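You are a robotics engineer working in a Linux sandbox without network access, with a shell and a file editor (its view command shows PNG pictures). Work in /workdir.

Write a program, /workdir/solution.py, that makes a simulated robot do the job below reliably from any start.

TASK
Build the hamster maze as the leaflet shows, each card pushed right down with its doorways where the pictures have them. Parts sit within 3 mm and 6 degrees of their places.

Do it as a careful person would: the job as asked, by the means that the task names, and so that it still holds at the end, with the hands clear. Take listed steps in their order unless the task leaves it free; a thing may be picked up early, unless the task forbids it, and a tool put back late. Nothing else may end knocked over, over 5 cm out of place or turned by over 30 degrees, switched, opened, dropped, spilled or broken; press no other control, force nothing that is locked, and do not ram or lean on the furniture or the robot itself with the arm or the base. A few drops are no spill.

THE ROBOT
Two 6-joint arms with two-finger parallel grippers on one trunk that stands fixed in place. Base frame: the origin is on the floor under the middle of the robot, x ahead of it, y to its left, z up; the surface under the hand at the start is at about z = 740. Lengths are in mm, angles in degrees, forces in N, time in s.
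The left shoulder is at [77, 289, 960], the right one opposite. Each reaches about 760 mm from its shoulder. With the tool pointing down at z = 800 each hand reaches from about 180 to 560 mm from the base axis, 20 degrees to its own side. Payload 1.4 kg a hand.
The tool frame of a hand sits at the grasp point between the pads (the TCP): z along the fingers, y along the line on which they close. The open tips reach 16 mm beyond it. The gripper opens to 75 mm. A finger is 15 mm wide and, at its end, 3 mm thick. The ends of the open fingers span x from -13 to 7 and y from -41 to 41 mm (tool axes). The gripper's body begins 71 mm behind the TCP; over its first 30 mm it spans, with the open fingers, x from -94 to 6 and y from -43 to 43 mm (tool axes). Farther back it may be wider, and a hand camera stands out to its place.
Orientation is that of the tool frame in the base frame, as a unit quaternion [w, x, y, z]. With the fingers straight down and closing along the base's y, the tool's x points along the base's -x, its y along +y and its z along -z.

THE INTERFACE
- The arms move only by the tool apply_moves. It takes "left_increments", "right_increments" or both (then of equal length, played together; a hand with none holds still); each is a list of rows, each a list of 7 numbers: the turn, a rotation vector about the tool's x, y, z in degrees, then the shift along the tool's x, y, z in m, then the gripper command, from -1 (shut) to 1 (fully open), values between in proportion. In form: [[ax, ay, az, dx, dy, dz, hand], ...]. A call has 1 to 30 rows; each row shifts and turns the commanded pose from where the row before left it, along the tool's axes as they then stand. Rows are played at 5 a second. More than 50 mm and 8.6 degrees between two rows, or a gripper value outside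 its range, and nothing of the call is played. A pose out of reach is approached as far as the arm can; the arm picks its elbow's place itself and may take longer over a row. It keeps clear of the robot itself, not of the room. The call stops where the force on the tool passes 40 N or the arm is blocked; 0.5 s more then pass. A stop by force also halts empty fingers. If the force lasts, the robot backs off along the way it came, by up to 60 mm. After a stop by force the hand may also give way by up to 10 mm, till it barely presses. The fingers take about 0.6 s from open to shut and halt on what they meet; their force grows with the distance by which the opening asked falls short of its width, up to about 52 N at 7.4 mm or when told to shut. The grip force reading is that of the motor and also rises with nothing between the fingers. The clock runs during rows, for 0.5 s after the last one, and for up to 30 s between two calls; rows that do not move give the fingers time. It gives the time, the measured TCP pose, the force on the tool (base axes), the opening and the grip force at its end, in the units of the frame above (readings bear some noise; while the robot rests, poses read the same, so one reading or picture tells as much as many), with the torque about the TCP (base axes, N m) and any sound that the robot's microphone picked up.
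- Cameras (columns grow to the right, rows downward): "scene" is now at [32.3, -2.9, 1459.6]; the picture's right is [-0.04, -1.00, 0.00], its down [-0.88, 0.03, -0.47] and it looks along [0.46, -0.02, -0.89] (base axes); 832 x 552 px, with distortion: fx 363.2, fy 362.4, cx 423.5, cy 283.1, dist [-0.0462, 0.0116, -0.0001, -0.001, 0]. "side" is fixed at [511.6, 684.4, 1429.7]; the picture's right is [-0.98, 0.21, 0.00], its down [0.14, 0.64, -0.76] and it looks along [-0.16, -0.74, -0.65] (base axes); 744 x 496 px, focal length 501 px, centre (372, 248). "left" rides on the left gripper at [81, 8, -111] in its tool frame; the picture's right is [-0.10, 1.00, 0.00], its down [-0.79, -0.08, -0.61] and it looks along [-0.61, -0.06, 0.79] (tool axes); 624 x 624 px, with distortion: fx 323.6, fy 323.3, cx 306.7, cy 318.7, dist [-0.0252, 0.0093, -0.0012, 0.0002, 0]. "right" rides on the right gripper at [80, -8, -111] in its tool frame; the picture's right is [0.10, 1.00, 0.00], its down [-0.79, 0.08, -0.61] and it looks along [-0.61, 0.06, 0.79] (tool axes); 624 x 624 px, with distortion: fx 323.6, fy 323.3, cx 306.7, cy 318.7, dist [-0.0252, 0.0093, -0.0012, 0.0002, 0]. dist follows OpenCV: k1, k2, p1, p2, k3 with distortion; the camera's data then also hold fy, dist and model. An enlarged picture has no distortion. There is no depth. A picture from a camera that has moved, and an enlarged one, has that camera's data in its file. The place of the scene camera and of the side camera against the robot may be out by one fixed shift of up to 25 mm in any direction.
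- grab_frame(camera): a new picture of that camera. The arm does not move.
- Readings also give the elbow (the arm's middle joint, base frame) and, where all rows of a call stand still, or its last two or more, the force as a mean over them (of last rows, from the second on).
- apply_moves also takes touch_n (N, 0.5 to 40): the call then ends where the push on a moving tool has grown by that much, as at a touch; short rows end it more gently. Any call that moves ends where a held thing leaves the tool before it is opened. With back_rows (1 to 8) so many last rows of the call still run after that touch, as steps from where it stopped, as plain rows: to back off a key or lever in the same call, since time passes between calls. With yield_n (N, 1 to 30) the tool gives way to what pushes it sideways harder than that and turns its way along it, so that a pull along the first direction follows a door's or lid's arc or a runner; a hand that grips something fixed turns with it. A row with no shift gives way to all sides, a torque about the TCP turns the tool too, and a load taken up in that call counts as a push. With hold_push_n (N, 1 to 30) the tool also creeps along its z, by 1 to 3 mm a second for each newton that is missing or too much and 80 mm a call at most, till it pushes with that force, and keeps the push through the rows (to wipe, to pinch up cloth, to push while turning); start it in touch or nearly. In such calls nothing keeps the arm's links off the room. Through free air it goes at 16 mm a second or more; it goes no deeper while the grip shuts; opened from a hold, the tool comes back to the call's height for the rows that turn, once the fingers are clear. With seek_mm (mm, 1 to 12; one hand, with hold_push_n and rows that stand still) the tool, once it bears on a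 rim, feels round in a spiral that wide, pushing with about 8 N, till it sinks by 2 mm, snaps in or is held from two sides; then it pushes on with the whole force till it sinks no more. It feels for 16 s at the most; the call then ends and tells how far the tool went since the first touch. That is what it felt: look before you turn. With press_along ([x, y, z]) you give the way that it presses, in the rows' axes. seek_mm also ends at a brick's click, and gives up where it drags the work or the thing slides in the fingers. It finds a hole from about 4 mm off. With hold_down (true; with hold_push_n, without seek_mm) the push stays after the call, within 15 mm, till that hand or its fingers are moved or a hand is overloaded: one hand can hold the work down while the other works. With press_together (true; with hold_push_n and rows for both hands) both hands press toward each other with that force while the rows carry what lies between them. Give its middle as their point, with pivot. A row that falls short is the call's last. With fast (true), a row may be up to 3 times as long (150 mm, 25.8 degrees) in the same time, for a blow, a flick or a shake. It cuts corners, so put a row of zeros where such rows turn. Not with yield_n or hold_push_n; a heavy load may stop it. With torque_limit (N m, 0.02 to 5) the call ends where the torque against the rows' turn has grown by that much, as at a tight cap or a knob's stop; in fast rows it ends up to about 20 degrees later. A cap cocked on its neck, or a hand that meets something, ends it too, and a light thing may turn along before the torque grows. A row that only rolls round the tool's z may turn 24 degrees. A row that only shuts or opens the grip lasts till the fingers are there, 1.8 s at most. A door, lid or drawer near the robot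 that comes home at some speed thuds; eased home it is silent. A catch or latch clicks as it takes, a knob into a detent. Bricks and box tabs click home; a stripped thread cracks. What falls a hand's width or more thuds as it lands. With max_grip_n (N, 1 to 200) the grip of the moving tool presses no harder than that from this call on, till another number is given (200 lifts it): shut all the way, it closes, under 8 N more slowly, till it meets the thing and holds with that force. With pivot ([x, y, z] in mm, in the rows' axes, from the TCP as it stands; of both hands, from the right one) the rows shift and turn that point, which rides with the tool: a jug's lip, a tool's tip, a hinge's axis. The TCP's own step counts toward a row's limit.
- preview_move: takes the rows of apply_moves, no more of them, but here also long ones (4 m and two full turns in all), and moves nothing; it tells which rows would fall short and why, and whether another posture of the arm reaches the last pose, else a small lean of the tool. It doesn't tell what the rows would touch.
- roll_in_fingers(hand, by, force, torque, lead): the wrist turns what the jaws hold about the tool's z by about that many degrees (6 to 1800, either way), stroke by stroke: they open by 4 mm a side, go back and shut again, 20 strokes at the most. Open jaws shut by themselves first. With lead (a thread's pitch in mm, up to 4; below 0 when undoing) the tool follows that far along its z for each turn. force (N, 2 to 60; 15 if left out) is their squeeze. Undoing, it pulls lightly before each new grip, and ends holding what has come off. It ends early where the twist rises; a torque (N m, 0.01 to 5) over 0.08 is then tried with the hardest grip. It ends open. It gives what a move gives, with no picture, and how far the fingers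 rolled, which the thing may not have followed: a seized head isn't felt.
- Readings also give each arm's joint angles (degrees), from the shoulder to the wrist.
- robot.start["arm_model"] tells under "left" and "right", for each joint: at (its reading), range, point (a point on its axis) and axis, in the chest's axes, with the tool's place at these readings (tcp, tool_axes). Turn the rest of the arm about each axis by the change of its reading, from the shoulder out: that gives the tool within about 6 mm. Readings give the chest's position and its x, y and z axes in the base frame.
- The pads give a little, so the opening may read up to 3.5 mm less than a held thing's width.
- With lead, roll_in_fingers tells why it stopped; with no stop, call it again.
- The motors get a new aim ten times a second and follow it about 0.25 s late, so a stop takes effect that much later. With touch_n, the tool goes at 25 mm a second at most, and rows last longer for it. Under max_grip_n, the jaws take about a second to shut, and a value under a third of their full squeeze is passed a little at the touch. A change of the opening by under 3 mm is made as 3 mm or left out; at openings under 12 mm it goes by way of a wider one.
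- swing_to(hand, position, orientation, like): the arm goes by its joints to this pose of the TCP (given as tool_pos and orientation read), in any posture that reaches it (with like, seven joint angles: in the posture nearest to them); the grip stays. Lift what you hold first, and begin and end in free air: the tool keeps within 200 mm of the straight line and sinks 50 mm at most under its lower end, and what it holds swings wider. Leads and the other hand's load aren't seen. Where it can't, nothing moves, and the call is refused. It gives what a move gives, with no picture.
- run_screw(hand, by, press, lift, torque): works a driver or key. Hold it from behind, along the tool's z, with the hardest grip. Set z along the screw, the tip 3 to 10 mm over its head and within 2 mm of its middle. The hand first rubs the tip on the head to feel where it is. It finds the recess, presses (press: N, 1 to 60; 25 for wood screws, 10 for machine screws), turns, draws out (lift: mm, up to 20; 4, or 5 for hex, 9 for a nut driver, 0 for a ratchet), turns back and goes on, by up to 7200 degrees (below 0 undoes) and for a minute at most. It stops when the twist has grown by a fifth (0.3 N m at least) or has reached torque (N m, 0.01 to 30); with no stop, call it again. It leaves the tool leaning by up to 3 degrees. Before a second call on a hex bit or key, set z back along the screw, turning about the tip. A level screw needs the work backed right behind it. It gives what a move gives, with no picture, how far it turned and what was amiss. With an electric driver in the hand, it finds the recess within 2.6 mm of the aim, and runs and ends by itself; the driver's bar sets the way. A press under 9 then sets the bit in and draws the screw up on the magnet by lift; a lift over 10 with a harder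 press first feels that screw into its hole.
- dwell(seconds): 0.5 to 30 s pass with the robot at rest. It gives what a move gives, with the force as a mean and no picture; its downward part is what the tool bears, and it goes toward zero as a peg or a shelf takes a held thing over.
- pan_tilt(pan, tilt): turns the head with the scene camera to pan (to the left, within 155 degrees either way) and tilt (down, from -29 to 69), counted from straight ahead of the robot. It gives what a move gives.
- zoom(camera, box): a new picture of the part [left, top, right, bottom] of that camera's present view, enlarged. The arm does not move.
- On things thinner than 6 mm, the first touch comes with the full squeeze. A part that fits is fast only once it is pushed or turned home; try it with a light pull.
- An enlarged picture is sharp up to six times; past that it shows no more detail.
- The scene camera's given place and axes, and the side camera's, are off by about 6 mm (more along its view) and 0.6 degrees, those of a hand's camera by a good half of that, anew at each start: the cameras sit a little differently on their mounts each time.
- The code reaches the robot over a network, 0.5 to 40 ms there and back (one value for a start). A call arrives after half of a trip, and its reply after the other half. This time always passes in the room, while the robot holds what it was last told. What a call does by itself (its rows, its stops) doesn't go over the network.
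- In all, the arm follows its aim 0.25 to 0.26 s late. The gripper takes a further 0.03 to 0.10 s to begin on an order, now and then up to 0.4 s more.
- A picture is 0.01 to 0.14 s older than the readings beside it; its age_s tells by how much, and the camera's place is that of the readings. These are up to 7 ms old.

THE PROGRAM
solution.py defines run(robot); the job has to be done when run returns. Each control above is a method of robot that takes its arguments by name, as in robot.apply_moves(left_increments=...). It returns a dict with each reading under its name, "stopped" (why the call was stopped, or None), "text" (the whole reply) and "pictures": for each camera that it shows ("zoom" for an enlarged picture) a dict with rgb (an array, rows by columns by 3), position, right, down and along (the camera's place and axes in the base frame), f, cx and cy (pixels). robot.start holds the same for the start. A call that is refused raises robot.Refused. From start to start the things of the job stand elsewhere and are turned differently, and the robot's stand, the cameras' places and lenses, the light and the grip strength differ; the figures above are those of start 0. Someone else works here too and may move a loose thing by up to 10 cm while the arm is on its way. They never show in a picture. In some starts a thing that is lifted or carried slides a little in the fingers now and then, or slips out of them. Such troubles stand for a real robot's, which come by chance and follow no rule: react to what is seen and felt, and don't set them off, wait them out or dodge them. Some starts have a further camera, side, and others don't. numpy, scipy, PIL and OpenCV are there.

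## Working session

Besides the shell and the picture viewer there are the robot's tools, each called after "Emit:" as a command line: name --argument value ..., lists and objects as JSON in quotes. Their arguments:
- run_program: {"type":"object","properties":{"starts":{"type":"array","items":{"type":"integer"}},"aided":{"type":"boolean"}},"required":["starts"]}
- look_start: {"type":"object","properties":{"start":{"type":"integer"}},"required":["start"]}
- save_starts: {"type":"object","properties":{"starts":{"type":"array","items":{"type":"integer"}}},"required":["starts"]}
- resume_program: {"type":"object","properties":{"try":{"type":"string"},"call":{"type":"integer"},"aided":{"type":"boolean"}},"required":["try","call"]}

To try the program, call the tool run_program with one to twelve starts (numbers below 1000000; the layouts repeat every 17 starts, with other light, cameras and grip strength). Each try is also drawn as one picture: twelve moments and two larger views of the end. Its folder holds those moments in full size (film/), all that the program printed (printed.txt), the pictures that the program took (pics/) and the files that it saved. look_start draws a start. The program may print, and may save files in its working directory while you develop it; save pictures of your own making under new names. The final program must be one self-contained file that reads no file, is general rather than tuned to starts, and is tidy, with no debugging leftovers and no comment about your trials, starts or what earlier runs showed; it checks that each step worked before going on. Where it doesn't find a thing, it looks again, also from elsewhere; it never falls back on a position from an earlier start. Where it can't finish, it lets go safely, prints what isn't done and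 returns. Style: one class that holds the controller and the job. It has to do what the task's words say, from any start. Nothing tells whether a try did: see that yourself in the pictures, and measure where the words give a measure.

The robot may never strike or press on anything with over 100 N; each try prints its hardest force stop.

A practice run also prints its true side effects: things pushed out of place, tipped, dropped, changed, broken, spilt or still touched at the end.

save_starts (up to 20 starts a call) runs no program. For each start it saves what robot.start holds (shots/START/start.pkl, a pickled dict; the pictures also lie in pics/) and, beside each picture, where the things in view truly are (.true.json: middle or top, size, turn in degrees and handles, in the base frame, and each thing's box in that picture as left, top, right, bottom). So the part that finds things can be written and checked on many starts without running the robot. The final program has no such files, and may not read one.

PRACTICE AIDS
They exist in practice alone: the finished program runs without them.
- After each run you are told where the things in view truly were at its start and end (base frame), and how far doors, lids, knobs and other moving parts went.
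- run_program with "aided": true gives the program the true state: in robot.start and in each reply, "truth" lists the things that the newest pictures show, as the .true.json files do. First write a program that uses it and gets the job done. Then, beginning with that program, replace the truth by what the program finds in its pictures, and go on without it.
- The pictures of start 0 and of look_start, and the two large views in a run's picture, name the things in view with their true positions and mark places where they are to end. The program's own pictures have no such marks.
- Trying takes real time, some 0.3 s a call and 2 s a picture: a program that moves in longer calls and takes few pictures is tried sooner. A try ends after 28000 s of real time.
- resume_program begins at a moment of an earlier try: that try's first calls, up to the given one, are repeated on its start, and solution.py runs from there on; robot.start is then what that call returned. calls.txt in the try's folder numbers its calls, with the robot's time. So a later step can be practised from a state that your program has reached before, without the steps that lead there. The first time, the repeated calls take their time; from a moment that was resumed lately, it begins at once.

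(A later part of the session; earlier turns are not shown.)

```bash
cd /workdir; for s in 37 39 41 42; do ./Q $s; done
```

```text
21 purple cup left 10.9 set
   !!  52 SHORT left None ["left hand out of reach, approached as far as the arm can: row 1 (row 1: the arm can't take that pose from this posture; short by

55 purple cup right 3.9 IN True 0.74
100 right hurdle left 27.9
   !!  108 SETBACK the right hurdle is not where it was

113 right hurdle left 27.9
   !!  120 SETBACK the right hurdle is not where it was

125 right hurdle left 27.9
   !!  132 SETBACK the right hurdle is not where it was


23 purple cup left 11.6 IN True 1.2
69 right hurdle left 4.5 set
100 right hurdle left 4.4 C@140 IN True 0.59
171 left hurdle left 37.5 set
204 left hurdle left 16.0 set
245 left hurdle left 2.1 IN True 0.79
298 blue card left 1.7 IN True 
337 yellow card left 2.6 IN True 
380 pink card right 9.1 IN True 
431 white card right 4.7 SLID@450 IN True 
472 orange card right 2.8 IN True 
513 green gate right 7.6 SLID@534 IN(high) True 
566 red gate right 9.3 IN(high) True 
611 flag left 12.7 IN True 

21 purple cup left 12.5 IN True 1.15
70 right hurdle right 33.2 set
104 right hurdle right 17.1 set
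139 right hurdle right 2.8 IN(high) True 0.85
190 left hurdle left 2.0 IN True 0.89
224 blue card left 1.6 IN True 
268 yellow card left 2.2 IN True 
314 pink card right 3.8 IN True 
351 white card right 2.1 IN True 
391 orange card right 1.8 IN True 
434 green gate right 4.2 IN True 
484 red gate right 4.7 SLID@505 IN True 
530 flag left 8.4 SLID@551 SLID@554 C@567 IN(high) True 

   !!  22 SHORT left None ["left hand out of reach, approached as far as the arm can: row 3 (row 3: the arm would meet the robot's body; short by 2.0 mm and

   !!  24 SHORT left None ["left hand out of reach, approached as far as the arm can: row 1 (row 1: the arm would meet the robot's body; short by 3.0 mm and

   !!  26 SHORT left None ["left hand out of reach, approached as far as the arm can: row 1 (row 1: the arm would meet the robot's body; short by 3.0 mm and

   !!  27 SETBACK the left arm is blocked

   !!  33 SHORT left None ["left hand out of reach, approached as far as the arm can: row 3 (row 3: the arm would meet the robot's body; short by 2.0 mm and

   !!  35 SHORT left None ["left hand out of reach, approached as far as the arm can: row 1 (row 1: the arm would meet the robot's body; short by 3.0 mm and

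   !!  37 SHORT left None ["left hand out of reach, approached as far as the arm can: row 1 (row 1: the arm would meet the robot's body; short by 3.0 mm and

   !!  38 SETBACK the left arm is blocked

   !!  44 SHORT left None ["left hand out of reach, approached as far as the arm can: row 3 (row 3: the arm would meet the robot's body; short by 2.0 mm and

   !!  46 SHORT left None ["left hand out of reach, approached as far as the arm can: row 1 (row 1: the arm would meet the robot's body; short by 3.0 mm and

   !!  48 SHORT left None ["left hand out of reach, approached as far as the arm can: row 1 (row 1: the arm would meet the robot's body; short by 3.0 mm and

   !!  49 SETBACK the left arm is blocked
```

```bash
cd /workdir && wc -l src/*.py dev/hook.py dev/full.py && cp -r src src_ctx8 && cat src/a_geometry.py src/b_model.py
```

```text
   155 src/a_geometry.py
   259 src/b_model.py
   351 src/c_vision.py
    81 src/d_arm.py
   216 src/e_parts.py
   191 src/f_class.py
   288 src/g_see.py
   251 src/h_job.py
     4 src/y_run.py
    47 dev/hook.py
     1 dev/full.py
  1844 total
"""Builds the hamster maze of the leaflet with a two-armed robot.

Lengths are in mm and angles in degrees; a pose is a 4 x 4 matrix. The kit's frame lies on the
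board under the middle of the maze, x away from the robot, y to its left, z up. The joint readings
miss the true hand by some degrees, so every fine move is aimed by fitting the kit's edges in
the hand's own picture.
"""
import itertools
from types import SimpleNamespace as Bag

import cv2
import numpy as np
from scipy.spatial.transform import Rotation

# ---------------------------------------------------------------- poses


def turn(vector):
    """Rotation matrix of a rotation vector in degrees."""
    return cv2.Rodrigues(np.radians(np.asarray(vector, float)))[0]


def turn_vector(matrix):
    return np.degrees(Rotation.from_matrix(matrix[:3, :3]).as_rotvec())


def pose(position=(0, 0, 0), rotation=None):
    result = np.eye(4)
    result[:3, 3] = position
    if rotation is not None:
        result[:3, :3] = rotation
    return result


def shift(x=0.0, y=0.0, z=0.0):
    return pose((x, y, z))


def spin(axis, angle):
    """Pose turned about the x, y or z axis (0, 1, 2)."""
    c, s = np.cos(np.radians(angle)), np.sin(np.radians(angle))
    i, j = (axis + 1) % 3, (axis + 2) % 3
    result = np.eye(4)
    result[i, i], result[i, j], result[j, i], result[j, j] = c, -s, s, c
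    return result


def inv(frame):
    return pose(-frame[:3, 3] @ frame[:3, :3], frame[:3, :3].T)


def apply(frame, points):
    return np.asarray(points, float) @ frame[:3, :3].T + frame[:3, 3]


def nudge(step):
    """Pose of a six-vector: shift, then rotation vector."""
    return pose(step[:3], turn(step[3:]))


def gap(frame, other):
    """Six-vector that leads from one pose to the other, in the axes of the first."""
    between = inv(frame) @ other
    return np.r_[between[:3, 3], turn_vector(between)]


def blend(frame, other, share):
    return frame @ nudge(gap(frame, other) * share)


def size(vector):
    return float(np.linalg.norm(vector))


def unit(vector):
    return np.asarray(vector, float) / np.maximum(np.linalg.norm(vector, axis=-1, keepdims=True), 1e-9)


def heading(frame):
    return np.degrees(np.arctan2(frame[1, 0], frame[0, 0]))


# ---------------------------------------------------------------- the arms

SIDES = {"left": 1, "right": -1}
DOWN = spin(1, 180)
JOINT_LOW = np.array([-148.0, -88, 2, -88, 2, -118])
JOINT_HIGH = np.array([173.0, 118, 175, 88, 178, 118])
UPPER_ARM, FOREARM, FOREARM_RISE, WRIST_DROP = 264.0, 245.0, 60.0, 74.0
WRIST = np.array([-44.0, 0, -166.3])


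def links(hand, joints):
    """Poses of the six links, each with its origin on its joint, and of the tool."""
    side = SIDES[hand]
    frames = [shift(60, 300 * side, 960) @ spin(2, -side * joints[0])]
    frames.append(frames[-1] @ shift(20) @ spin(1, joints[1]))
    frames.append(frames[-1] @ shift(z=UPPER_ARM) @ spin(1, joints[2] - 90))
    frames.append(frames[-1] @ shift(FOREARM, 0, FOREARM_RISE) @ spin(1, joints[3] - 90))
    frames.append(frames[-1] @ shift(z=-WRIST_DROP) @ spin(0, side * (joints[4] - 90)))
    frames.append(frames[-1] @ spin(2, side * joints[5]))
    frames.append(frames[-1] @ pose(WRIST) @ DOWN)
    return frames


def forward(hand, joints):
    return links(hand, joints)[-1]


def inverse(hand, tool):
    """Joint angles for tool poses (any leading shape) and the reach that is left over, in mm."""
    side = SIDES[hand]
    axes = tool[..., :3, :3] @ DOWN[:3, :3]
    wrist = tool[..., :3, 3] - axes @ WRIST - [60, 300 * side, 960]
    azimuth = np.arctan2(wrist[..., 1], wrist[..., 0])
    c, s = np.cos(azimuth)[..., None], np.sin(azimuth)[..., None]
    outward = c * axes[..., 0, :] + s * axes[..., 1, :]
    across = c * axes[..., 1, :] - s * axes[..., 0, :]
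    pitch = np.arctan2(outward[..., 2], axes[..., 2, 2])
    sway = np.arcsin(np.clip(-across[..., 2], -1, 1))
    roll = np.arctan2(across[..., 0], across[..., 1])
    out = np.hypot(wrist[..., 0], wrist[..., 1]) - 20 + WRIST_DROP * np.sin(pitch)
    up = wrist[..., 2] + WRIST_DROP * np.cos(pitch)
    fore, span = np.hypot(FOREARM, FOREARM_RISE), np.hypot(out, up)
    bend = np.arccos(np.clip((span**2 - UPPER_ARM**2 - fore**2) / (2 * UPPER_ARM * fore), -1, 1))
    shoulder = np.arctan2(out, up) - np.arctan2(fore * np.sin(bend), UPPER_ARM + fore * np.cos(bend))
    elbow = bend + np.arctan2(FOREARM_RISE, FOREARM)
    angles = [-side * azimuth, shoulder, elbow, pitch + np.pi - shoulder - elbow,
              np.pi / 2 + side * sway, side * roll]
    return np.degrees(np.stack(angles, -1)), UPPER_ARM + fore - span


def spare_reach(elbow):
    """Reach that is left at an angle of the elbow, in mm."""
    fore, bend = np.hypot(FOREARM, FOREARM_RISE), np.radians(elbow) - np.arctan2(FOREARM_RISE, FOREARM)
    return np.sign(bend) * (UPPER_ARM + fore - np.sqrt(UPPER_ARM**2 + fore**2 + 2 * UPPER_ARM * fore * np.cos(bend)))


def reading_pose(reply, hand):
    w, *vector = reply[hand + "_orientation"]
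    return pose(reply[hand + "_tool_pos"], Rotation.from_quat([*vector, w]).as_matrix())


def slopes_of(function, values):
    """How a pose changes, in its own axes, with each of the values that it is made from."""
    here = function(values)
    return np.transpose([gap(here, function(values + 0.01 * axis)) / 0.01 for axis in np.eye(len(values))])


def reading_joints(reply, hand):
    """The joint angles as they are read, made finer by the reading of the tool's pose."""
    joints, trust = np.delete(reply[hand + "_joint angles"], 2), np.repeat([0.22, 0.4], 3)
    slopes = slopes_of(lambda values: forward(hand, values), joints) * trust[:, None]
    miss = gap(forward(hand, joints), reading_pose(reply, hand)) * trust
    return joints + np.linalg.solve(slopes.T @ slopes + np.eye(6), slopes.T @ miss)

# ---------------------------------------------------------------- shapes
# A shape has boxes (middles, axes, halves), which hide and block, and edge samples (points, runs,
# radii), which are looked for in pictures. A sample with a radius lies on a cylinder's outline.


def shape(boxes=(), lines=(), spacing=4.0):
    """boxes: (corner, opposite corner[, pose]); lines: (start, end[, radius])."""
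    middles, axes, halves, points, runs, radii = [], [], [], [], [], []
    for low, high, *frame in boxes:
        frame = frame[0] if frame else np.eye(4)
        middles.append(apply(frame, np.add(low, high) / 2))
        axes.append(frame[:3, :3])
        halves.append(np.abs(np.subtract(high, low)) / 2)
    for start, end, *radius in lines:
        run = np.subtract(end, start)
        count = max(1, round(size(run) / spacing))
        points.extend(start + np.outer((np.arange(count) + 0.5) / count, run))
        runs.extend([unit(run)] * count)
        radii.extend((radius or [0]) * count)
    return Bag(middles=np.reshape(middles, (-1, 3)), axes=np.reshape(axes, (-1, 3, 3)),
               halves=np.reshape(halves, (-1, 3)), points=np.reshape(points, (-1, 3)),
               runs=np.reshape(runs, (-1, 3)), radii=np.array(radii, float))


def moved(frame, body):
    return Bag(middles=apply(frame, body.middles), axes=frame[:3, :3] @ body.axes, halves=body.halves,
               points=apply(frame, body.points), runs=body.runs @ frame[:3, :3].T, radii=body.radii)


def joined(bodies):
    bodies = [shape(), *bodies]
    return Bag(**{key: np.concatenate([vars(body)[key] for body in bodies]) for key in vars(bodies[0])})


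def solid(body):
    """A shape without its edges."""
    return Bag(**{**vars(shape()), "middles": body.middles, "axes": body.axes, "halves": body.halves})


def chain(corners):
    return list(zip(corners, corners[1:]))


def rectangle(x0, x1, y0, y1, z):
    return chain([(x0, y0, z), (x1, y0, z), (x1, y1, z), (x0, y1, z), (x0, y0, z)])


def circle(x, y, radius, z, count=24):
    angles = np.linspace(0, 2 * np.pi, count + 1)
    return chain([(x + radius * np.cos(a), y + radius * np.sin(a), z) for a in angles])


def block_lines(low, high):
    (x0, y0, z0), (x1, y1, z1) = low, high
    uprights = [((x, y, z0), (x, y, z1)) for x in (x0, x1) for y in (y0, y1)]
    return rectangle(x0, x1, y0, y1, z0) + rectangle(x0, x1, y0, y1, z1) + uprights


def blocks(boxes):
    return shape(boxes, [line for box in boxes for line in block_lines(*box)])


def post(x, y, radius, z0, z1):
    """An upright cylinder: boxes within it, and its outline."""
    a, b = radius * np.cos(np.radians(15)), radius * np.sin(np.radians(15))
    boxes = [((-a, -b, z0), (a, b, z1), shift(x, y) @ spin(2, angle)) for angle in range(0, 180, 30)]
    return shape(boxes, [((x, y, z0), (x, y, z1), side * radius) for side in (1, -1)], 3)


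FLOOR, WALL_TOP, RACK_TOP, TABLE = 6.0, 62.0, 10.5, -17.0
SOCKET = (104.5, -30.0)
RING = (62.0, -93.0)


def maze_shape():
    boxes = [((-114, -127, 0), (114, 127, FLOOR))]
    lines = rectangle(-95.6, 95.6, -126.6, 126.6, WALL_TOP) + rectangle(-91.5, 91.5, -122.4, 122.4, WALL_TOP)
    lines += rectangle(-91, 91, -122, 122, FLOOR) + block_lines(*boxes[0])
    lines += circle(*RING, 19.15, 9.55) + circle(*RING, 16.65, 9.55)
    lines += circle(*SOCKET, 8.2, 33.5, 12) + circle(*SOCKET, 5.6, 33.5, 12)
    rails = []
    for s in (1, -1):
        boxes += [((s * 91, -127, FLOOR), (s * 96, 127, WALL_TOP)), ((-96, s * 122, FLOOR), (96, s * 127, WALL_TOP))]
        lines += rectangle(-10, 10, s * 67, s * 119, 9.55) + rectangle(-6.7, 6.7, s * 70.3, s * 115.7, 9.55)
        for t in (1, -1):
            ribs = [((s * 91, y + t * 2.35, FLOOR), (s * 85, y + t * 6.45, 55)) for y in (-62, 0, 62)]
            ribs += [((x + t * 2.35, s * 122, FLOOR), (x + t * 6.45, s * 116, 55)) for x in (-31, 31)]
            lines += [line for rib in ribs for line in block_lines(*rib)[8:]]
            for y in (-62, 0, 62):
                lines += rectangle(s * 91, s * 85, y + t * 4.1, y + t * 6.45, 60)
            for x in (-31, 31):
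                lines += rectangle(x + t * 4.1, x + t * 6.45, s * 122, s * 116, 60)
            boxes += [(low, (*high[:2], 60)) for low, high in ribs]
            boxes += [((t * 6.7, s * 67, FLOOR), (t * 10, s * 119, 9.55)),
                      ((-10, s * 93 + t * 22.7, FLOOR), (10, s * 93 + t * 26, 9.55)),
                      ((s * 96, t * 25 - s * 93, FLOOR), (s * 101, t * 30 - s * 93, 54))]
            rails.append(((s * 101, t * 19.5 - s * 93, FLOOR), (s * 105, t * 30 - s * 93, 54)))
    return joined([shape(boxes, lines), blocks(rails), post(*SOCKET, 8.2, FLOOR, 33.5)])


def board_shape():
    boxes = []
    for s in (1, -1):
        boxes += [((s * 114.7, -24, 0), (s * 126.5, 24, 9.6)), ((-24, s * 127.7, 0), (24, s * 139.4, 9.6))]
        boxes += [((-100, y + s * 2.4, 0), (130, y + s * 7.4, 10.5)) for y in (190, 252)]
        boxes += [((-50, y + s * 2.4, 0), (120, y + s * 7.4, 10.5)) for y in (-180, -232, -284)]
        boxes += [((x + s * 2.4, -365, 0), (x + s * 7.4, -325, 10.5)) for x in (0, 75)]
    lines = rectangle(-150, 150, -390, 390, 0) + rectangle(-150, 150, -390, 390, TABLE)
    lines += rectangle(-145, -127, 250, 370, 0) + circle(100, 345, 10.4, 20.2, 12)
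    return joined([shape([((-150, -390, TABLE), (150, 390, 0))], lines), blocks(boxes), post(100, 345, 10.4, 0, 20.2)])


def card_shape(half, height, doors=(), top_slits=(), low_slits=()):
    """A card with its origin in the middle of its lower edge, x along it and z up."""
    lower = [[(x - 18, 0)] + [(x - 18 * np.cos(a), 18 + 18 * np.sin(a)) for a in np.linspace(0, np.pi, 13)]
             + [(x + 18, 0)] for x in doors]
    lower += [[(x - 2.5, 0), (x - 2.5, 28.3), (x + 2.5, 28.3), (x + 2.5, 0)] for x in low_slits]
    upper = [[(x + 4, height), (x + 2.5, height - 4), (x + 2.5, 27.5), (x - 2.5, 27.5), (x - 2.5, height - 4),
              (x - 4, height)] for x in sorted(top_slits, reverse=True)]
    corners = [(-half, 0), *sum(sorted(lower), []), (half, 0), (half, height), *sum(upper, []),
               (-half, height), (-half, 0)]
    lines = [line for y in (-2, 2) for line in chain([(x, y, z) for x, z in corners])]
    lines += [((x, -2, z), (x, 2, z)) for x in (-half, half) for z in (0, height)]
    return shape([((-half, -2, 0), (half, 2, height))], lines)


def hurdle_shape():
    half = [(5, 0), (6, 1.45), (6, 15.5), (4.1, 18)]
    profile = half + [(-y, z) for y, z in half[::-1]] + half[:1]
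    lines = [line for x in (-22, 22) for line in chain([(x, y, z) for y, z in profile])]
    lines += [((-22, y, z), (22, y, z)) for y, z in profile[1:]]
    lines += [((x, y, 1.5), (x, y, 15.5)) for y in (-6.05, 6.05) for x in np.arange(-17.5, 18, 7)]
    boxes = [((-22, -y, low), (22, y, high)) for y, low, high in ((6, 1.45, 15.5), (5, 0, 16.8), (4.1, 0, 18))]
    return shape(boxes, lines, 2.5)


def cup_shape():
    lines = [line for radius, z in ((15.6, 22), (12.5, 21.7), (12, 3), (14.1, -0.1)) for line in circle(0, 0, radius, z, 36)]
    wall = []
    for radius, low, high in ((14.95, 0.8, 8), (15.3, 8, 14.5), (15.6, 14.5, 22)):
        wall += [((12.8, -0.259 * radius, low), (0.966 * radius, 0.259 * radius, high), spin(2, a)) for a in range(0, 360, 30)]
        lines += [((0, 0, low), (0, 0, high), side * radius) for side in (1, -1)]
    return joined([shape(wall, lines, 3), solid(post(0, 0, 14.1, 0, 2.5))])


def flag_shape():
    pennant = shape([((4, -0.5, 93), (20, 0.5, 105)), ((20, -0.5, 98), (36, 0.5, 100))],
                    chain([(4, 0, 112), (40, 0, 99), (4, 0, 86)]), 1.5)
    return joined([post(0, 0, 4, 0, 115), pennant, shape(lines=circle(0, 0, 4, 0.3, 8) + circle(0, 0, 4, 115, 8))])


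def leaflet_shape():
    """The leaflet on its easel as a stair of boxes, with its origin in the middle of its foot."""
    stair = [((152 * share + 1, -210, 0), (195, 210, 265 * (share + 0.05))) for share in np.arange(0, 1, 0.05)]
    return shape(stair + [((-10, -212, 0), (2, 212, 8))], chain([(0, -210, 1), (0, 210, 1), (152, 210, 265), (152, -210, 265), (0, -210, 1)]), 8)


# A finger's outline from its tip upward: z, x of its back, thickness. Its front lies at x = 7.
FINGER = np.array([(16, -5, 2.5), (8, -12, 4), (0, -19, 5.5), (-10, -29, 8.5), (-20, -39, 12), (-28, -48, 15.5),
                   (-35, -57, 19), (-45, -77, 24), (-51, -94, 27), (-68, -94, 27)])
PALM = [((-94, -45, -87), (7, 45, -62)), ((-88, -32, -205), (-10, 32, -87))]
PLATFORM = ((-100, -425, 800), (162, 425, 872))
CAMERA_MOUNT = [((-14, -10, -128), (72, 10, -118)), ((70, -22, -138), (102, 22, -104))]


def hand_shape(width):
    boxes = [((back, s * width / 2, z0), (7, s * (width / 2 + thick), z1))
             for s in (1, -1) for (z0, _, _), (z1, back, thick) in zip(FINGER, FINGER[1:])]
    return shape(boxes + PALM)


def finger_outline(width):
    """The edges of the fingers that the hand's camera sees against the background."""
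    front = [(5.9, 1.7, 15), (5.9, 3.35, 8), (6, 4.65, 0), (7.3, 5, -8), (7.55, 6.3, -16), (7.8, 10.3, -26),
             (7.8, 14.4, -36), (7.8, 18.6, -46)]
    back = [(-4, 0, 15), (-10.3, 0, 8), (-17.7, 0, 0), (-27.9, 0.65, -12), (-38.6, 1.35, -24), (-48, 1.75, -36)]
    tip = [(7, 0.3, 11.1), (7, 0.9, 11.1), (7, 1.5, 11.1)]
    return shape(lines=[line for s in (1, -1) for edge in (front, back, tip)
                        for line in chain([(x, s * (width / 2 + y), z) for x, y, z in edge])], spacing=2)


def finger_points(width):
    """Points along the edges of the fingers, in the tool's frame."""
    lines = []
    for s in (1, -1):
        rings = [[(x, s * (width / 2 + depth), z) for x, depth in ((7, 0), (7, thick), (back, thick), (back, 0), (7, 0))]
                 for z, back, thick in FINGER]
        lines += [line for rail in list(zip(*rings))[:4] for line in chain(rail)]
        lines += chain(rings[0]) + [(ring[1], ring[2]) for ring in rings[1:-1:2]]
    return shape(lines=lines, spacing=6).points


def palm_points():
    """Points on the rest of the hand."""
    lines = [line for box in PALM + CAMERA_MOUNT for line in block_lines(*box)]
    lines += [((-94, y, -62), (7, y, -62)) for y in (-22, 0, 22)] + [((7, 0, -62), (7, 0, -118)), ((0, 0, -118), (102, 0, -104))]
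    return shape(lines=lines, spacing=14).points


def arm_shape(hand, joints):
    frames = links(hand, joints)
    return shape([((-50, -50, -40), (50, 50, 310), frames[1]), ((-40, -45, -10), (290, 45, 105), frames[2]),
                  ((-45, -45, -110), (75, 45, 40), frames[3])] + [(*box, frames[6]) for box in CAMERA_MOUNT])


def distances(points, body):
    """Distance of each point from the nearest box of a shape."""
    over = np.abs(np.einsum("...ni,nij->...nj", points[..., None, :] - body.middles, body.axes)) - body.halves
    return np.linalg.norm(np.maximum(over, 0), axis=-1).min(-1)


def corners_of(body):
    signs = np.array(list(itertools.product((-1, 1), repeat=3)))
    return body.middles[:, None] + np.einsum("nij,nkj->nki", body.axes, signs * body.halves[:, None])


RELIEF_LOW, RELIEF_SIZE = np.array([-620, -800]), (1100, 1650)


def relief_of(body):
    """Height map of a shape over the table, a cell to the mm; keyed by how far it has been widened."""
    heights = np.full(RELIEF_SIZE, TABLE, np.float32)
    for corners in sorted(corners_of(body), key=lambda box: box[:, 2].max()):
        outline = cv2.convexHull(np.round((corners[:, :2] - RELIEF_LOW)[:, ::-1] * 16).astype(np.int32))
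        cv2.fillConvexPoly(heights, outline, max(TABLE, corners[:, 2].max()), shift=4)
    return {0: heights}


def headroom(relief, points, wide):
    """How far points lie above all that stands, with that made so many mm wider (or narrower)."""
    if wide not in relief:
        disc = cv2.getStructuringElement(cv2.MORPH_ELLIPSE, (2 * abs(wide) + 1,) * 2)
        relief[wide] = (cv2.dilate if wide > 0 else cv2.erode)(relief[0], disc)
    row, column = (np.clip(points[..., k] - RELIEF_LOW[k] + 0.5, 0, RELIEF_SIZE[k] - 1).astype(np.intp) for k in (0, 1))
    return points[..., 2] - relief[wide][row, column]


def carried(frames, points):
    """Points as each of many poses carries them."""
    return points @ np.swapaxes(frames[..., :3, :3], -1, -2) + frames[..., None, :3, 3]


def hidden(eye, points, body, grow=-0.15):
    """Which points a shape hides from the eye."""
    result = np.zeros(len(points), bool)
    if not len(points):
        return result
    rays, ahead = (points - eye).T, unit(points.mean(0) - eye)
    cone = np.arccos(np.clip(unit(rays.T) @ ahead, -1, 1)).max()
    share = (np.linalg.norm(body.halves, axis=1) + 2 * abs(grow)) / np.linalg.norm(body.middles - eye, axis=1)
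    near = (share > 1) | (np.arccos(np.clip(unit(body.middles - eye) @ ahead, -1, 1)) < cone + np.arcsin(share.clip(0, 1)))
    with np.errstate(divide="ignore", invalid="ignore"):
        for middle, axes, half in zip(body.middles[near], body.axes[near], body.halves[near] + grow):
            origin, slope = ((eye - middle) @ axes)[:, None], 1 / (axes.T @ rays)
            first, second = (-half[:, None] - origin) * slope, (half[:, None] - origin) * slope
            enter, leave = np.minimum(first, second).max(0), np.maximum(first, second).min(0)
            result |= (enter < leave) & (enter < 1) & (leave > 0)
    return result
```

```bash
cd /workdir && cat src/d_arm.py
```

```text
# ---------------------------------------------------------------- what the readings miss
# An arm's errors: its mount (6), joint offsets (6), sag (6), play (6) and a local rest at the tool (6).

FRICTION = np.array([0.4, 1.5, 1.0, 1.45, 1.15, 0.8])
SCATTER = np.array([0.05, 0.3, 0.22, 0.15, 0.15, 0.12])
PLAY = np.array([0.2, 0.05, 0.02, 0.08, 0.17, 0.07])
SAG = np.array([0, 0.05, 0.02, 0.5, 0.3, 0])
BLOCKED = 9.0
ROUGHLY = np.array([2.5, 2, 5, 2, 2, 2])
POISED, PARKED = np.array([-8.0, -12, 112, 68, 90, -8]), np.array([0.0, -10, 80, 45, 90, 0])
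LOCAL_DOUBT = np.array([0.6, 0.6, 0.6, 0.17, 0.17, 0.17])
ERROR_DOUBT = np.r_[[9] * 3, [1.2] * 3, [2.5] * 6, SAG * 0.6, PLAY * 0.5, LOCAL_DOUBT]


def new_arm(hand):
    return Bag(hand=hand, base=np.eye(4), errors=np.r_[np.zeros(12), SAG, np.zeros(12)],
               covariance=np.diag(ERROR_DOUBT**2), friction=np.array([-FRICTION, FRICTION]), slack=np.zeros(6),
               joints=None, aim=None, width=75.0, grip=1.0, mount=None, seen_at=np.zeros(6), held=None, hold=None)


def weight_torques(hand, joints):
    """Torque of the arm's own weight on each joint, in N m."""
    angles = np.radians(np.moveaxis(joints, -1, 0))
    fore, pitch = angles[1] + angles[2], angles[1] + angles[2] + angles[3]
    wrist = (1.05 + 0.52 * np.sin(angles[4])) * np.sin(pitch)
    elbow = 4.95 * np.sin(fore) - 1.44 * np.cos(fore) + wrist
    sway = -0.52 * np.cos(angles[4]) * np.cos(pitch)
    return np.stack([0 * fore, 8.5 * np.sin(angles[1]) + elbow, elbow, wrist, sway, 0 * fore], -1)


def joint_errors(arm, joints, errors):
    return errors[6:12] + errors[12:18] * weight_torques(arm.hand, joints) + errors[18:24] * arm.slack


def arm_mount(arm, errors):
    shoulder = shift(60, 300 * SIDES[arm.hand], 960)
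    return arm.base @ shoulder @ nudge(errors[:6]) @ inv(shoulder)


def tool_at(arm, joints=None, errors=None):
    """True pose of the tool in the kit's frame, by default as the arm stands."""
    joints, errors = arm.joints if joints is None else joints, arm.errors if errors is None else errors
    return arm_mount(arm, errors) @ forward(arm.hand, joints + joint_errors(arm, joints, errors)) @ nudge(errors[24:])


def joints_for(arm, tools):
    """Joint readings that bring the tool to true poses, and the leeway there (mm; a degree counts as 2)."""
    true, reach = inverse(arm.hand, inv(arm_mount(arm, arm.errors)) @ tools @ inv(nudge(arm.errors[24:])))
    joints = true - joint_errors(arm, true - joint_errors(arm, true, arm.errors), arm.errors)
    limits = np.minimum(np.minimum(joints, true) - JOINT_LOW, JOINT_HIGH - np.maximum(joints, true)).min(-1)
    return joints, np.minimum(np.minimum(reach, spare_reach(joints[..., 2])), 2 * limits)


def dipped(arm, joints, point, z):
    """Joint angles with the shoulder alone turned so that a point of the tool comes to a height."""
    for _ in range(2):
        here, there = ((tool_at(arm, joints + [0, k, 0, 0, 0, 0]) @ point)[2, 3] for k in (0, 1))
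        joints = joints + [0, (z - here) / (there - here), 0, 0, 0, 0]
    return joints


def foresee(arm):
    """Let the local rest fade with the way gone since the last look; gives slopes and doubt of the tool's pose."""
    kept = 0.9 * np.exp(-size(arm.joints - arm.seen_at) / 15)
    fade = np.r_[np.ones(24), [kept] * 6]
    arm.errors, arm.seen_at = arm.errors * fade, arm.joints
    arm.covariance = arm.covariance * np.outer(fade, fade) + np.diag((1 - fade**2) * ERROR_DOUBT**2)
    slopes = slopes_of(lambda errors: tool_at(arm, errors=errors), arm.errors)
    return slopes @ arm.covariance @ slopes.T


def learn(arm, tool, doubt):
    """Kalman step of an arm's errors toward a tool pose that a picture has shown."""
    errors = arm.errors
    for _ in range(2):
        slopes = slopes_of(lambda values: tool_at(arm, errors=values), errors)
        miss = gap(tool_at(arm, errors=errors), tool) + slopes @ (errors - arm.errors)
        gain = arm.covariance @ slopes.T @ np.linalg.inv(slopes @ arm.covariance @ slopes.T + np.diag(doubt**2))
        errors = arm.errors + gain @ miss
    arm.errors, arm.covariance = errors, arm.covariance - gain @ slopes @ arm.covariance
```

```bash
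cd /workdir && cat src/c_vision.py
```

```text
# ---------------------------------------------------------------- pictures


def make_view(picture):
    """A picture with its lens; camera is the camera's pose, and screen what stands in its way."""
    left, _, right = np.linalg.svd(np.transpose([picture["right"], picture["down"], picture["along"]]))
    rgb = np.asarray(picture["rgb"], np.float32)
    camera = pose(picture["position"], left @ right)
    return Bag(rgb=rgb, smooth=cv2.GaussianBlur(rgb, (0, 0), 0.7), camera=camera, given=camera,
               focal=np.array([picture["f"], picture.get("fy", picture["f"])]), screen=shape(), maps={},
               centre=np.array([picture["cx"], picture["cy"]]) - 0.5, lens=np.array(picture.get("dist", [0] * 5), float))


def pixels(view, local):
    """Pixels of points given in the camera's axes."""
    depth = np.maximum(local[..., 2], 1e-3)
    x, y = np.clip(local[..., 0] / depth, -2, 2), np.clip(local[..., 1] / depth, -2, 2)
    k1, k2, p1, p2, k3 = view.lens
    r = x * x + y * y
    gain = 1 + r * (k1 + r * (k2 + r * k3))
    bent = [x * gain + 2 * p1 * x * y + p2 * (r + 2 * x * x), y * gain + p1 * (r + 2 * y * y) + 2 * p2 * x * y]
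    return np.stack(bent, -1) * view.focal + view.centre


def project(view, points):
    return pixels(view, apply(inv(view.camera), points))


def rays(view, spots):
    matrix = np.array([[view.focal[0], 0, view.centre[0]], [0, view.focal[1], view.centre[1]], [0, 0, 1]])
    flat = cv2.undistortPoints(np.reshape(spots, (-1, 1, 2)).astype(float), matrix, view.lens)[:, 0]
    return unit(np.c_[flat, np.ones(len(flat))] @ view.camera[:3, :3].T)


def on_level(view, spots, z):
    """Where the rays through pixels meet a level plane."""
    eye, along = view.camera[:3, 3], rays(view, spots)
    return eye + along * ((z - eye[2]) / np.minimum(along[:, 2], -1e-3))[:, None]


def within(view, spots, margin=4):
    return ((spots > margin) & (spots < np.array(view.rgb.shape[1::-1]) - 1 - margin)).all(-1)


def sample(image, spots):
    """Values of an image between its pixels."""
    flat = spots.reshape(-1, 2).astype(np.float32)
    padded = np.resize(flat, (len(flat) // 1024 + 1, 1024, 2))
    values = cv2.remap(image, padded, None, cv2.INTER_LINEAR, borderMode=cv2.BORDER_REPLICATE)
    return values.reshape(-1, *image.shape[2:])[:len(flat)].reshape(spots.shape[:-1] + image.shape[2:])


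def in_sight(view, body, frame, limit=1500):
    """Edge samples of a shape at a pose that the view shows: points and runs in the shape's frame."""
    eye = apply(inv(frame), view.camera[:3, 3])
    sight = unit(body.points - eye)
    across = np.cross(body.runs, sight)
    points = body.points + unit(across) * body.radii[:, None]
    chosen = np.nonzero(within(view, project(view, apply(frame, points))) & (np.linalg.norm(across, axis=1) > 0.2))[0]
    chosen = chosen[~hidden(view.camera[:3, 3], apply(frame, points[chosen]), view.screen, 0)]
    chosen = chosen[~hidden(eye, points[chosen], body)]
    if len(chosen) > limit:
        chosen = chosen[np.linspace(0, len(chosen) - 1, limit).astype(int)]
    return points[chosen], body.runs[chosen]


def traces(view, frame, points, runs):
    """Pixels of edge samples, and the normals of their edges in the picture."""
    spots = project(view, apply(frame, points))
    along = unit(project(view, apply(frame, points + runs * 0.5)) - spots)
    return spots, along[:, ::-1] * [1, -1]


def find_steps(view, spots, normals, reach):
    """Offsets along the normals to the likeliest step in colour, and how clear each is (0 to 1)."""
    offsets = np.arange(-np.ceil(reach) - 2, np.ceil(reach) + 2.1, 0.5 if reach < 5 else 1)
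    step = offsets[1] - offsets[0]
    grid = (spots[:, None, None] + normals[:, None, None] * offsets[:, None, None]
            + (normals[:, ::-1] * [1, -1])[:, None, None] * np.arange(-2, 3)[:, None])
    profile = sample(view.smooth, grid).mean(2)
    span = round(1 / step)
    change = profile[:, 2 * span:] - profile[:, :-2 * span]
    level = (profile[:, 2 * span:] + profile[:, :-2 * span]).mean(2) / 2
    strength = np.linalg.norm(change, axis=2) / np.sqrt(level + 15)
    offsets = offsets[span + 1:-span - 1]
    before, here, after = strength[:, :-2], strength[:, 1:-1], strength[:, 2:]
    peaks = (here > before) & (here >= after) & (np.abs(offsets) <= reach)
    clear = peaks * np.clip((here - 0.5) / 2.5, 0, 1)
    best = np.argmax(clear * here**0.3 * np.exp(-(offsets / reach)**2), 1)
    rows = np.arange(len(spots))
    before, here, after = before[rows, best], here[rows, best], after[rows, best]
    fine = np.clip((before - after) / (2 * (before + after - 2 * here) - 1e-9), -0.5, 0.5)
    return offsets[best] + fine * step, clear[rows, best]


def fit_edges(views, body, start, spread, reaches, pivot=(0, 0, 0), limit=1500):
    """Fit a shape's pose to the edges in pictures.

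    spread is the doubt about the starting pose (three shifts, three turns about the pivot, in the shape's
    axes), and reaches are the search widths in pixels, round by round. Gives the pose, the share and
    number of edge samples that were found in place, and the doubt that is left.
    """
    anchor, step = start @ pose(pivot), np.zeros(6)
    prior = np.diag(1 / np.square(spread))
    frame, seen, last = start, [], np.full(6, np.inf)
    for reach in reaches:
        if np.abs(step - last).max() > 1:
            seen, last = [in_sight(view, body, frame, limit) for view in views], step.copy()
        slopes, misses, weights = [np.zeros((0, 6))], [np.zeros(0)], [np.zeros(0)]
        trials = [anchor @ nudge(step + 0.01 * axis) @ inv(pose(pivot)) for axis in np.eye(6)]
        for view, (points, runs) in zip(views, seen):
            if len(points):
                spots, normals = traces(view, frame, points, runs)
                offsets, clear = find_steps(view, spots, normals, reach)
                moves = np.array([project(view, apply(trial, points)) - spots for trial in trials])
                slopes.append(np.einsum("knj,nj->nk", moves, normals) / 0.01)
                misses.append(offsets)
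                weights.append(clear)
        slopes, misses, weights = np.vstack(slopes), np.concatenate(misses), np.concatenate(weights)
        change, scale = np.zeros(6), max(0.5, reach / 4)
        for width in (3 * scale, 2 * scale, scale, scale):
            trust = weights / (1 + ((misses - slopes @ change) / width)**2)**2 / (2 * scale)**2
            normal = slopes.T @ (slopes * trust[:, None]) + prior
            change = np.linalg.solve(normal, slopes.T @ (trust * misses) - prior @ step)
        step = step + change
        frame = anchor @ nudge(step) @ inv(pose(pivot))
    found = np.minimum(1, 2 * weights) * (np.abs(misses - slopes @ change) < reaches[-1] / 2)
    return Bag(pose=frame, share=found.sum() / max(1, len(found)), count=found.sum(), step=step,
               doubt=np.sqrt(np.diag(np.linalg.inv(normal))))


def edge_maps(view, width):
    """For six directions of the normal, how near each pixel lies to such an edge (1 on it)."""
    if width in view.maps:
        return view.maps[width]
    dx, dy = (cv2.Sobel(view.smooth, cv2.CV_32F, *order) / 4 for order in ((1, 0), (0, 1)))
    xx, xy, yy = (cv2.blur((a * b).sum(2), (5, 5)) for a, b in ((dx, dx), (dx, dy), (dy, dy)))
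    direction = np.arctan2(2 * xy, xx - yy) / 2
    strong = np.hypot(2 * xy, xx - yy) / (view.smooth.mean(2) + 15) > 4
    maps = []
    for k in range(6):
        aligned = np.cos(2 * (direction - k * np.pi / 6)) > 0.6
        distance = cv2.distanceTransform((~(strong & aligned)).astype(np.uint8), cv2.DIST_L2, 3)
        maps.append(np.exp(-(np.minimum(distance, 50) / width)**2))
    view.maps[width] = np.array(maps)
    return view.maps[width]


def edge_scores(view, body, start, trials, width):
    """How well a shape's edges meet the picture's at each of many poses near a start (0 to 1)."""
    points, runs = in_sight(view, body, start, 350)
    if len(points) < 10:
        return np.zeros(len(trials))
    normals = traces(view, start, points, runs)[1]
    bins = np.round(np.arctan2(normals[:, 1], normals[:, 0]) / (np.pi / 6)).astype(int) % 6
    spots = pixels(view, carried(inv(view.camera) @ np.asarray(trials), points))
    inside = within(view, spots, 0)
    column, row = np.moveaxis(np.where(inside[..., None], np.round(spots), 0).astype(int), -1, 0)
    return np.where(inside, edge_maps(view, width)[bins, row, column], 0.3).mean(1)


def board_green(rgb):
    red, green, blue = np.moveaxis(rgb + 4, -1, 0)
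    return (green > 1.04 * red) & (green > 0.98 * blue) & (blue > 0.55 * green) & (green < 2 * red) & (green > 25)


def plan_view(view, mask, z, low, high, cell):
    """A mask as it falls on a level plane, between two corners; rows run along x and columns along y."""
    x, y = np.meshgrid(*(np.arange(a, b, cell) for a, b in zip(low, high)), indexing="ij")
    spots = project(view, np.stack([x, y, np.full(x.shape, z)], -1))
    return np.where(within(view, spots), sample(mask.astype(np.float32), spots), 0).astype(np.float32)


def board_poses(view, z):
    """Likely poses of the board in a picture, from its green around the maze."""
    cell, low = 6, (-100, -900)
    green = plan_view(view, board_green(view.smooth), z, low, (1100, 900), cell)
    x, y = np.meshgrid(np.arange(-330, 331, cell), np.arange(-480, 481, cell), indexing="ij")
    found = []
    for angle in range(-24, 25, 2):
        u, v = np.abs(np.moveaxis(apply(spin(2, -angle), np.stack([x, y, 0 * x], -1)), -1, 0)[:2])
        pattern = np.where((u < 150) & (v < 390), 1, -1.0 * ((u < 190) & (v < 430))) - 2 * ((u < 110) & (v < 120))
        _, score, _, (column, row) = cv2.minMaxLoc(cv2.matchTemplate(green, pattern.astype(np.float32), cv2.TM_CCORR))
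        found.append((-score, angle, low[0] + 330 + row * cell, low[1] + 480 + column * cell))
    return [shift(x, y, z) @ spin(2, angle) for _, angle, x, y in sorted(found)[:3]]


def search(view, body, start, trials, spread, width, pivot=(0, 0, 0), enough=0.75, count=4):
    """Fit a shape from the best few trial poses that differ; gives the best fit."""
    fits, tried = [], []
    for trial in np.asarray(trials)[np.argsort(-edge_scores(view, body, start, trials, width))]:
        if all(np.abs(gap(trial, other) / spread).max() > 0.5 for other in tried):
            tried.append(trial)
            fits.append(fit_edges([view], body, trial, spread, [2.5 * width, 1.5 * width, 5, 3, 2, 2], pivot, 800))
            if len(fits) == count or fits[-1].share > enough:
                break
    return max(fits, key=lambda fit: fit.share)


def fit_kit(view, kit, pivot, doubt):
    """The kit's pose in a hand's picture, given the doubt about the hand; a weak fit is tried again from round about."""
    spread = np.repeat([2 + 2 * doubt[:3].max(), 0.6 + 2 * doubt[3:].max()], 3)
    fits = [fit_edges([view], kit, np.eye(4), spread, [10, 6, 4, 3, 2, 2], pivot)]
    if fits[0].share < 0.78:
        span = np.clip(3 * doubt[3:].max(), 2.5, 8)
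        eye, turns = view.camera, np.linspace(-span, span, 13)
        trials = [eye @ nudge(np.array([0, 0, 0, *angles])) @ inv(eye) for angles in itertools.product(turns, turns, turns[::2])]
        fits.append(search(view, kit, np.eye(4), trials, np.maximum(spread, [8, 8, 8, 2, 2, 2]), 5, pivot, 0.78, 5))
    for step in np.vstack([np.eye(3), -np.eye(3)]) * 4:
        best = max(fits, key=lambda fit: fit.share)
        if best.share < 0.78:
            fits.append(fit_edges([view], kit, pose(step) @ best.pose, spread + 2, [6, 5, 4, 3, 2, 2], pivot))
    return max(fits, key=lambda fit: fit.share)


def scale_at(view, point):
    """Pixels to the mm at a point."""
    return view.focal[0] / max(40, apply(inv(view.camera), point)[2])


def reaches_at(scale, widest):
    """Search widths in pixels, round by round, from so many mm down."""
    return np.maximum(2, scale * np.geomspace(widest, 0.6, 6))


def wary(view, start, found, middle):
    """A found pose, less its shift from the start along a flat line of sight, which a picture tells poorly."""
    sight = unit(apply(start, middle) - view.camera[:3, 3])
    flat = unit(sight * [1, 1, 0])
    along = flat @ (apply(found, middle) - apply(start, middle))
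    return pose(-flat * along * np.interp(-sight[2], [0.25, 0.6], [1, 0])) @ found


def cup_purple(view):
    red, green, blue = np.moveaxis(view.smooth + 4, -1, 0)
    return ((red > 1.2 * green) & (blue > 1.15 * green) & (blue > 0.62 * red) & (red > 24)).astype(np.float32)


def hurdle_paint(view):
    """The hurdles' orange (2) and their white (1), which is bluer than what lies round it."""
    red, green, blue = np.moveaxis(view.smooth + 4, -1, 0)
    span = min(151, int(30 * scale_at(view, on_level(view, np.array(red.shape[::-1]) / 2, 0)[0])) | 1)
    around = cv2.morphologyEx(blue, cv2.MORPH_OPEN, np.ones((span, span), np.uint8))
    white = (blue > 1.25 * around) & (blue > 0.66 * red) & (red > 0.95 * green) & (blue > 60) & (green > 0.8 * blue)
    return np.maximum(white, 2 * ((red > 1.85 * green) & (green > 1.2 * blue) & (red > 50))).astype(np.float32)


def paint_map(view, part):
    if part.paint not in view.maps:
        view.maps[part.paint] = part.paint(view)
    return view.maps[part.paint]


def sightings(view, part, painted, low, high, count):
    """Points between two corners where the view shows the most of a part's paint that no known thing accounts for."""
    cell, level, eye = 2, 9, view.camera[:3, 3]
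    plan = cv2.morphologyEx(plan_view(view, paint_map(view, part), level, low, high, cell), cv2.MORPH_OPEN, np.ones((2, 2), np.uint8))
    cells = np.argwhere(plan > 0)
    points = np.c_[cells * cell + low, np.full(len(cells), level)]
    on_board, on_table = (eye + (points - eye) * (z - eye[2]) / (level - eye[2]) for z in (0, TABLE))
    on_label = (np.abs(on_board[:, :2] - [-136, 310]) < [13, 64]).all(1)
    plan[tuple(cells[on_label].T)] *= np.where(plan[tuple(cells[on_label].T)] > 1.2, 1, 0.15)
    plan[tuple(cells[hidden(eye, points, view.screen, 2) | hidden(eye, on_table, painted, 3)].T)] = 0
    density, found = cv2.GaussianBlur(plan, (0, 0), 9 / cell), []
    while len(found) < count and density.max() > 0.1:
        row, column = np.unravel_index(density.argmax(), density.shape)
        found.append(np.array([low[0] + row * cell, low[1] + column * cell, level]))
        cv2.circle(density, (int(column), int(row)), 26 // cell, 0, -1)
    return found


def paint_cover(view, part, points):
    """Share of some points that show a part's paint."""
    spots = project(view, points)
    return np.where(within(view, spots, 0), np.minimum(1, sample(paint_map(view, part), spots)), 0.3).mean(-1)


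def can_rest(part, frames, relief, give):
    """At which of some poses a part would stay: not sunk into anything, and borne all round its middle."""
    points = carried(frames, part.skin)
    result = headroom(relief, points, -3).min(1) > -give
    touching = headroom(relief, points[result], 3) < give
    around = np.array([spin(2, angle)[:3, 0] for angle in range(0, 360, 45)]).T
    spans = (points[result] - carried(frames[result], part.middle[None])) @ around
    result[result] = np.where(touching[..., None], spans, -9).max(1).min(1) > -1
    return result


def locate(view, part, point, relief):
    """The poses that a loose part seen about a point may have, best first, from all the ways in which it can rest."""
    spot, scale, trials = project(view, point), scale_at(view, point), []
    grid = np.array([shift(x, y) for x in range(-14, 15, 2) for y in range(-14, 15, 2)])
    for rest, level in itertools.product(part.rests, (TABLE, 0, FLOOR)):
        start = pose(on_level(view, spot, level - apply(rest, part.skin)[:, 2].min())[0]) @ rest
        borne = part.skin[apply(rest, part.skin)[:, 2].argmin()] if leaning(rest) else part.middle
        below = carried(grid @ start, borne[None])[:, 0] * [1, 1, 0] + [0, 0, level]
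        frames = (grid @ start)[(headroom(relief, below, 3) < 1) & (headroom(relief, below, -3) > -1)]
        frames = frames[can_rest(part, frames, relief, 2)] if len(frames) else frames
        if len(frames):
            scores = edge_scores(view, part.shape, start, frames, round(1 + 1.2 * scale))
            scores += 0.5 * paint_cover(view, part, carried(frames, part.core))
            trials.append((scores.max() - 0.1 * leaning(rest), frames[scores.argmax()]))
    trials = distinct(part, [Bag(score=score, pose=frame) for score, frame in trials], 9, 12)
    fits = [refine(view, part, trial.pose, 3) for trial in trials]
    fits += [] if part.pose is None else [refine(view, part, part.pose, 3)]
    flip = pose(part.middle) @ spin(0, 180) @ pose(-part.middle)
    fits += [refine(view, part, fit.pose @ flip, 2) for fit in distinct(part, fits, 6, 2)]
    fits = [polish(view, part, fit) for fit in distinct(part, fits, 6, 5)]
    for fit in fits:
        fit.score -= 0.2 * (not can_rest(part, fit.pose[None], relief, 2.5)[0]) + part.rarely_upturned * (fit.pose[2, 2] < -0.9)
    return distinct(part, fits, 6, 4)


def distinct(part, fits, apart, count):
    """The best few of some fits whose poses are so many mm apart."""
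    kept = []
    for fit in sorted(fits, key=lambda fit: -fit.score):
        if len(kept) < count and all(unlike(part, fit.pose, other.pose) > apart for other in kept):
            kept.append(fit)
    return kept


def leaning(frame):
    """Whether a pose has none of its axes upright."""
    return np.abs(frame[2, :3]).max() < np.cos(np.radians(6))


def unlike(part, frame, other):
    """The most by which a part's points differ between two poses, in mm."""
    return np.linalg.norm(carried(frame @ part.twins, part.skin) - apply(other, part.skin), axis=-1).max(1).min()


def refine(view, part, start, doubt):
    """Fit a loose part near a pose; one that lies flat stays so. The score also counts its paint."""
    middle = pose(apply(start, part.middle))
    body, scale = moved(inv(middle) @ start, part.shape), scale_at(view, middle[:3, 3])
    spread = np.array([1, 1, 1, 3, 3, 3] if leaning(start) else [1, 1, 0.1, 0.05, 0.05, 3]) * doubt
    fit = fit_edges([view], body, middle, spread, reaches_at(scale, 1.2 * doubt))
    core = apply(fit.pose @ inv(middle) @ start, part.core)
    core = core[~hidden(view.camera[:3, 3], core, view.screen)]
    fit.pose = middle @ nudge(fit.step * (1 if leaning(start) else [1, 1, 0, 0, 0, 1])) @ inv(middle) @ start
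    fit.cover = paint_cover(view, part, core) if len(core) else 0
    fit.score = fit.share * fit.count / (fit.count + 12) + 0.3 * fit.cover - 0.1 * leaning(fit.pose)
    return fit


def polish(view, part, fit):
    """Try a weak fit again from all round, as it may have caught on the wrong edges."""
    starts = [shift(*spin(2, angle)[:2, 0] * 2.5) @ fit.pose for angle in range(0, 360, 60) if fit.share < 0.75]
    return max([fit] + [refine(view, part, start, 1.5) for start in starts], key=lambda fit: fit.score)
```

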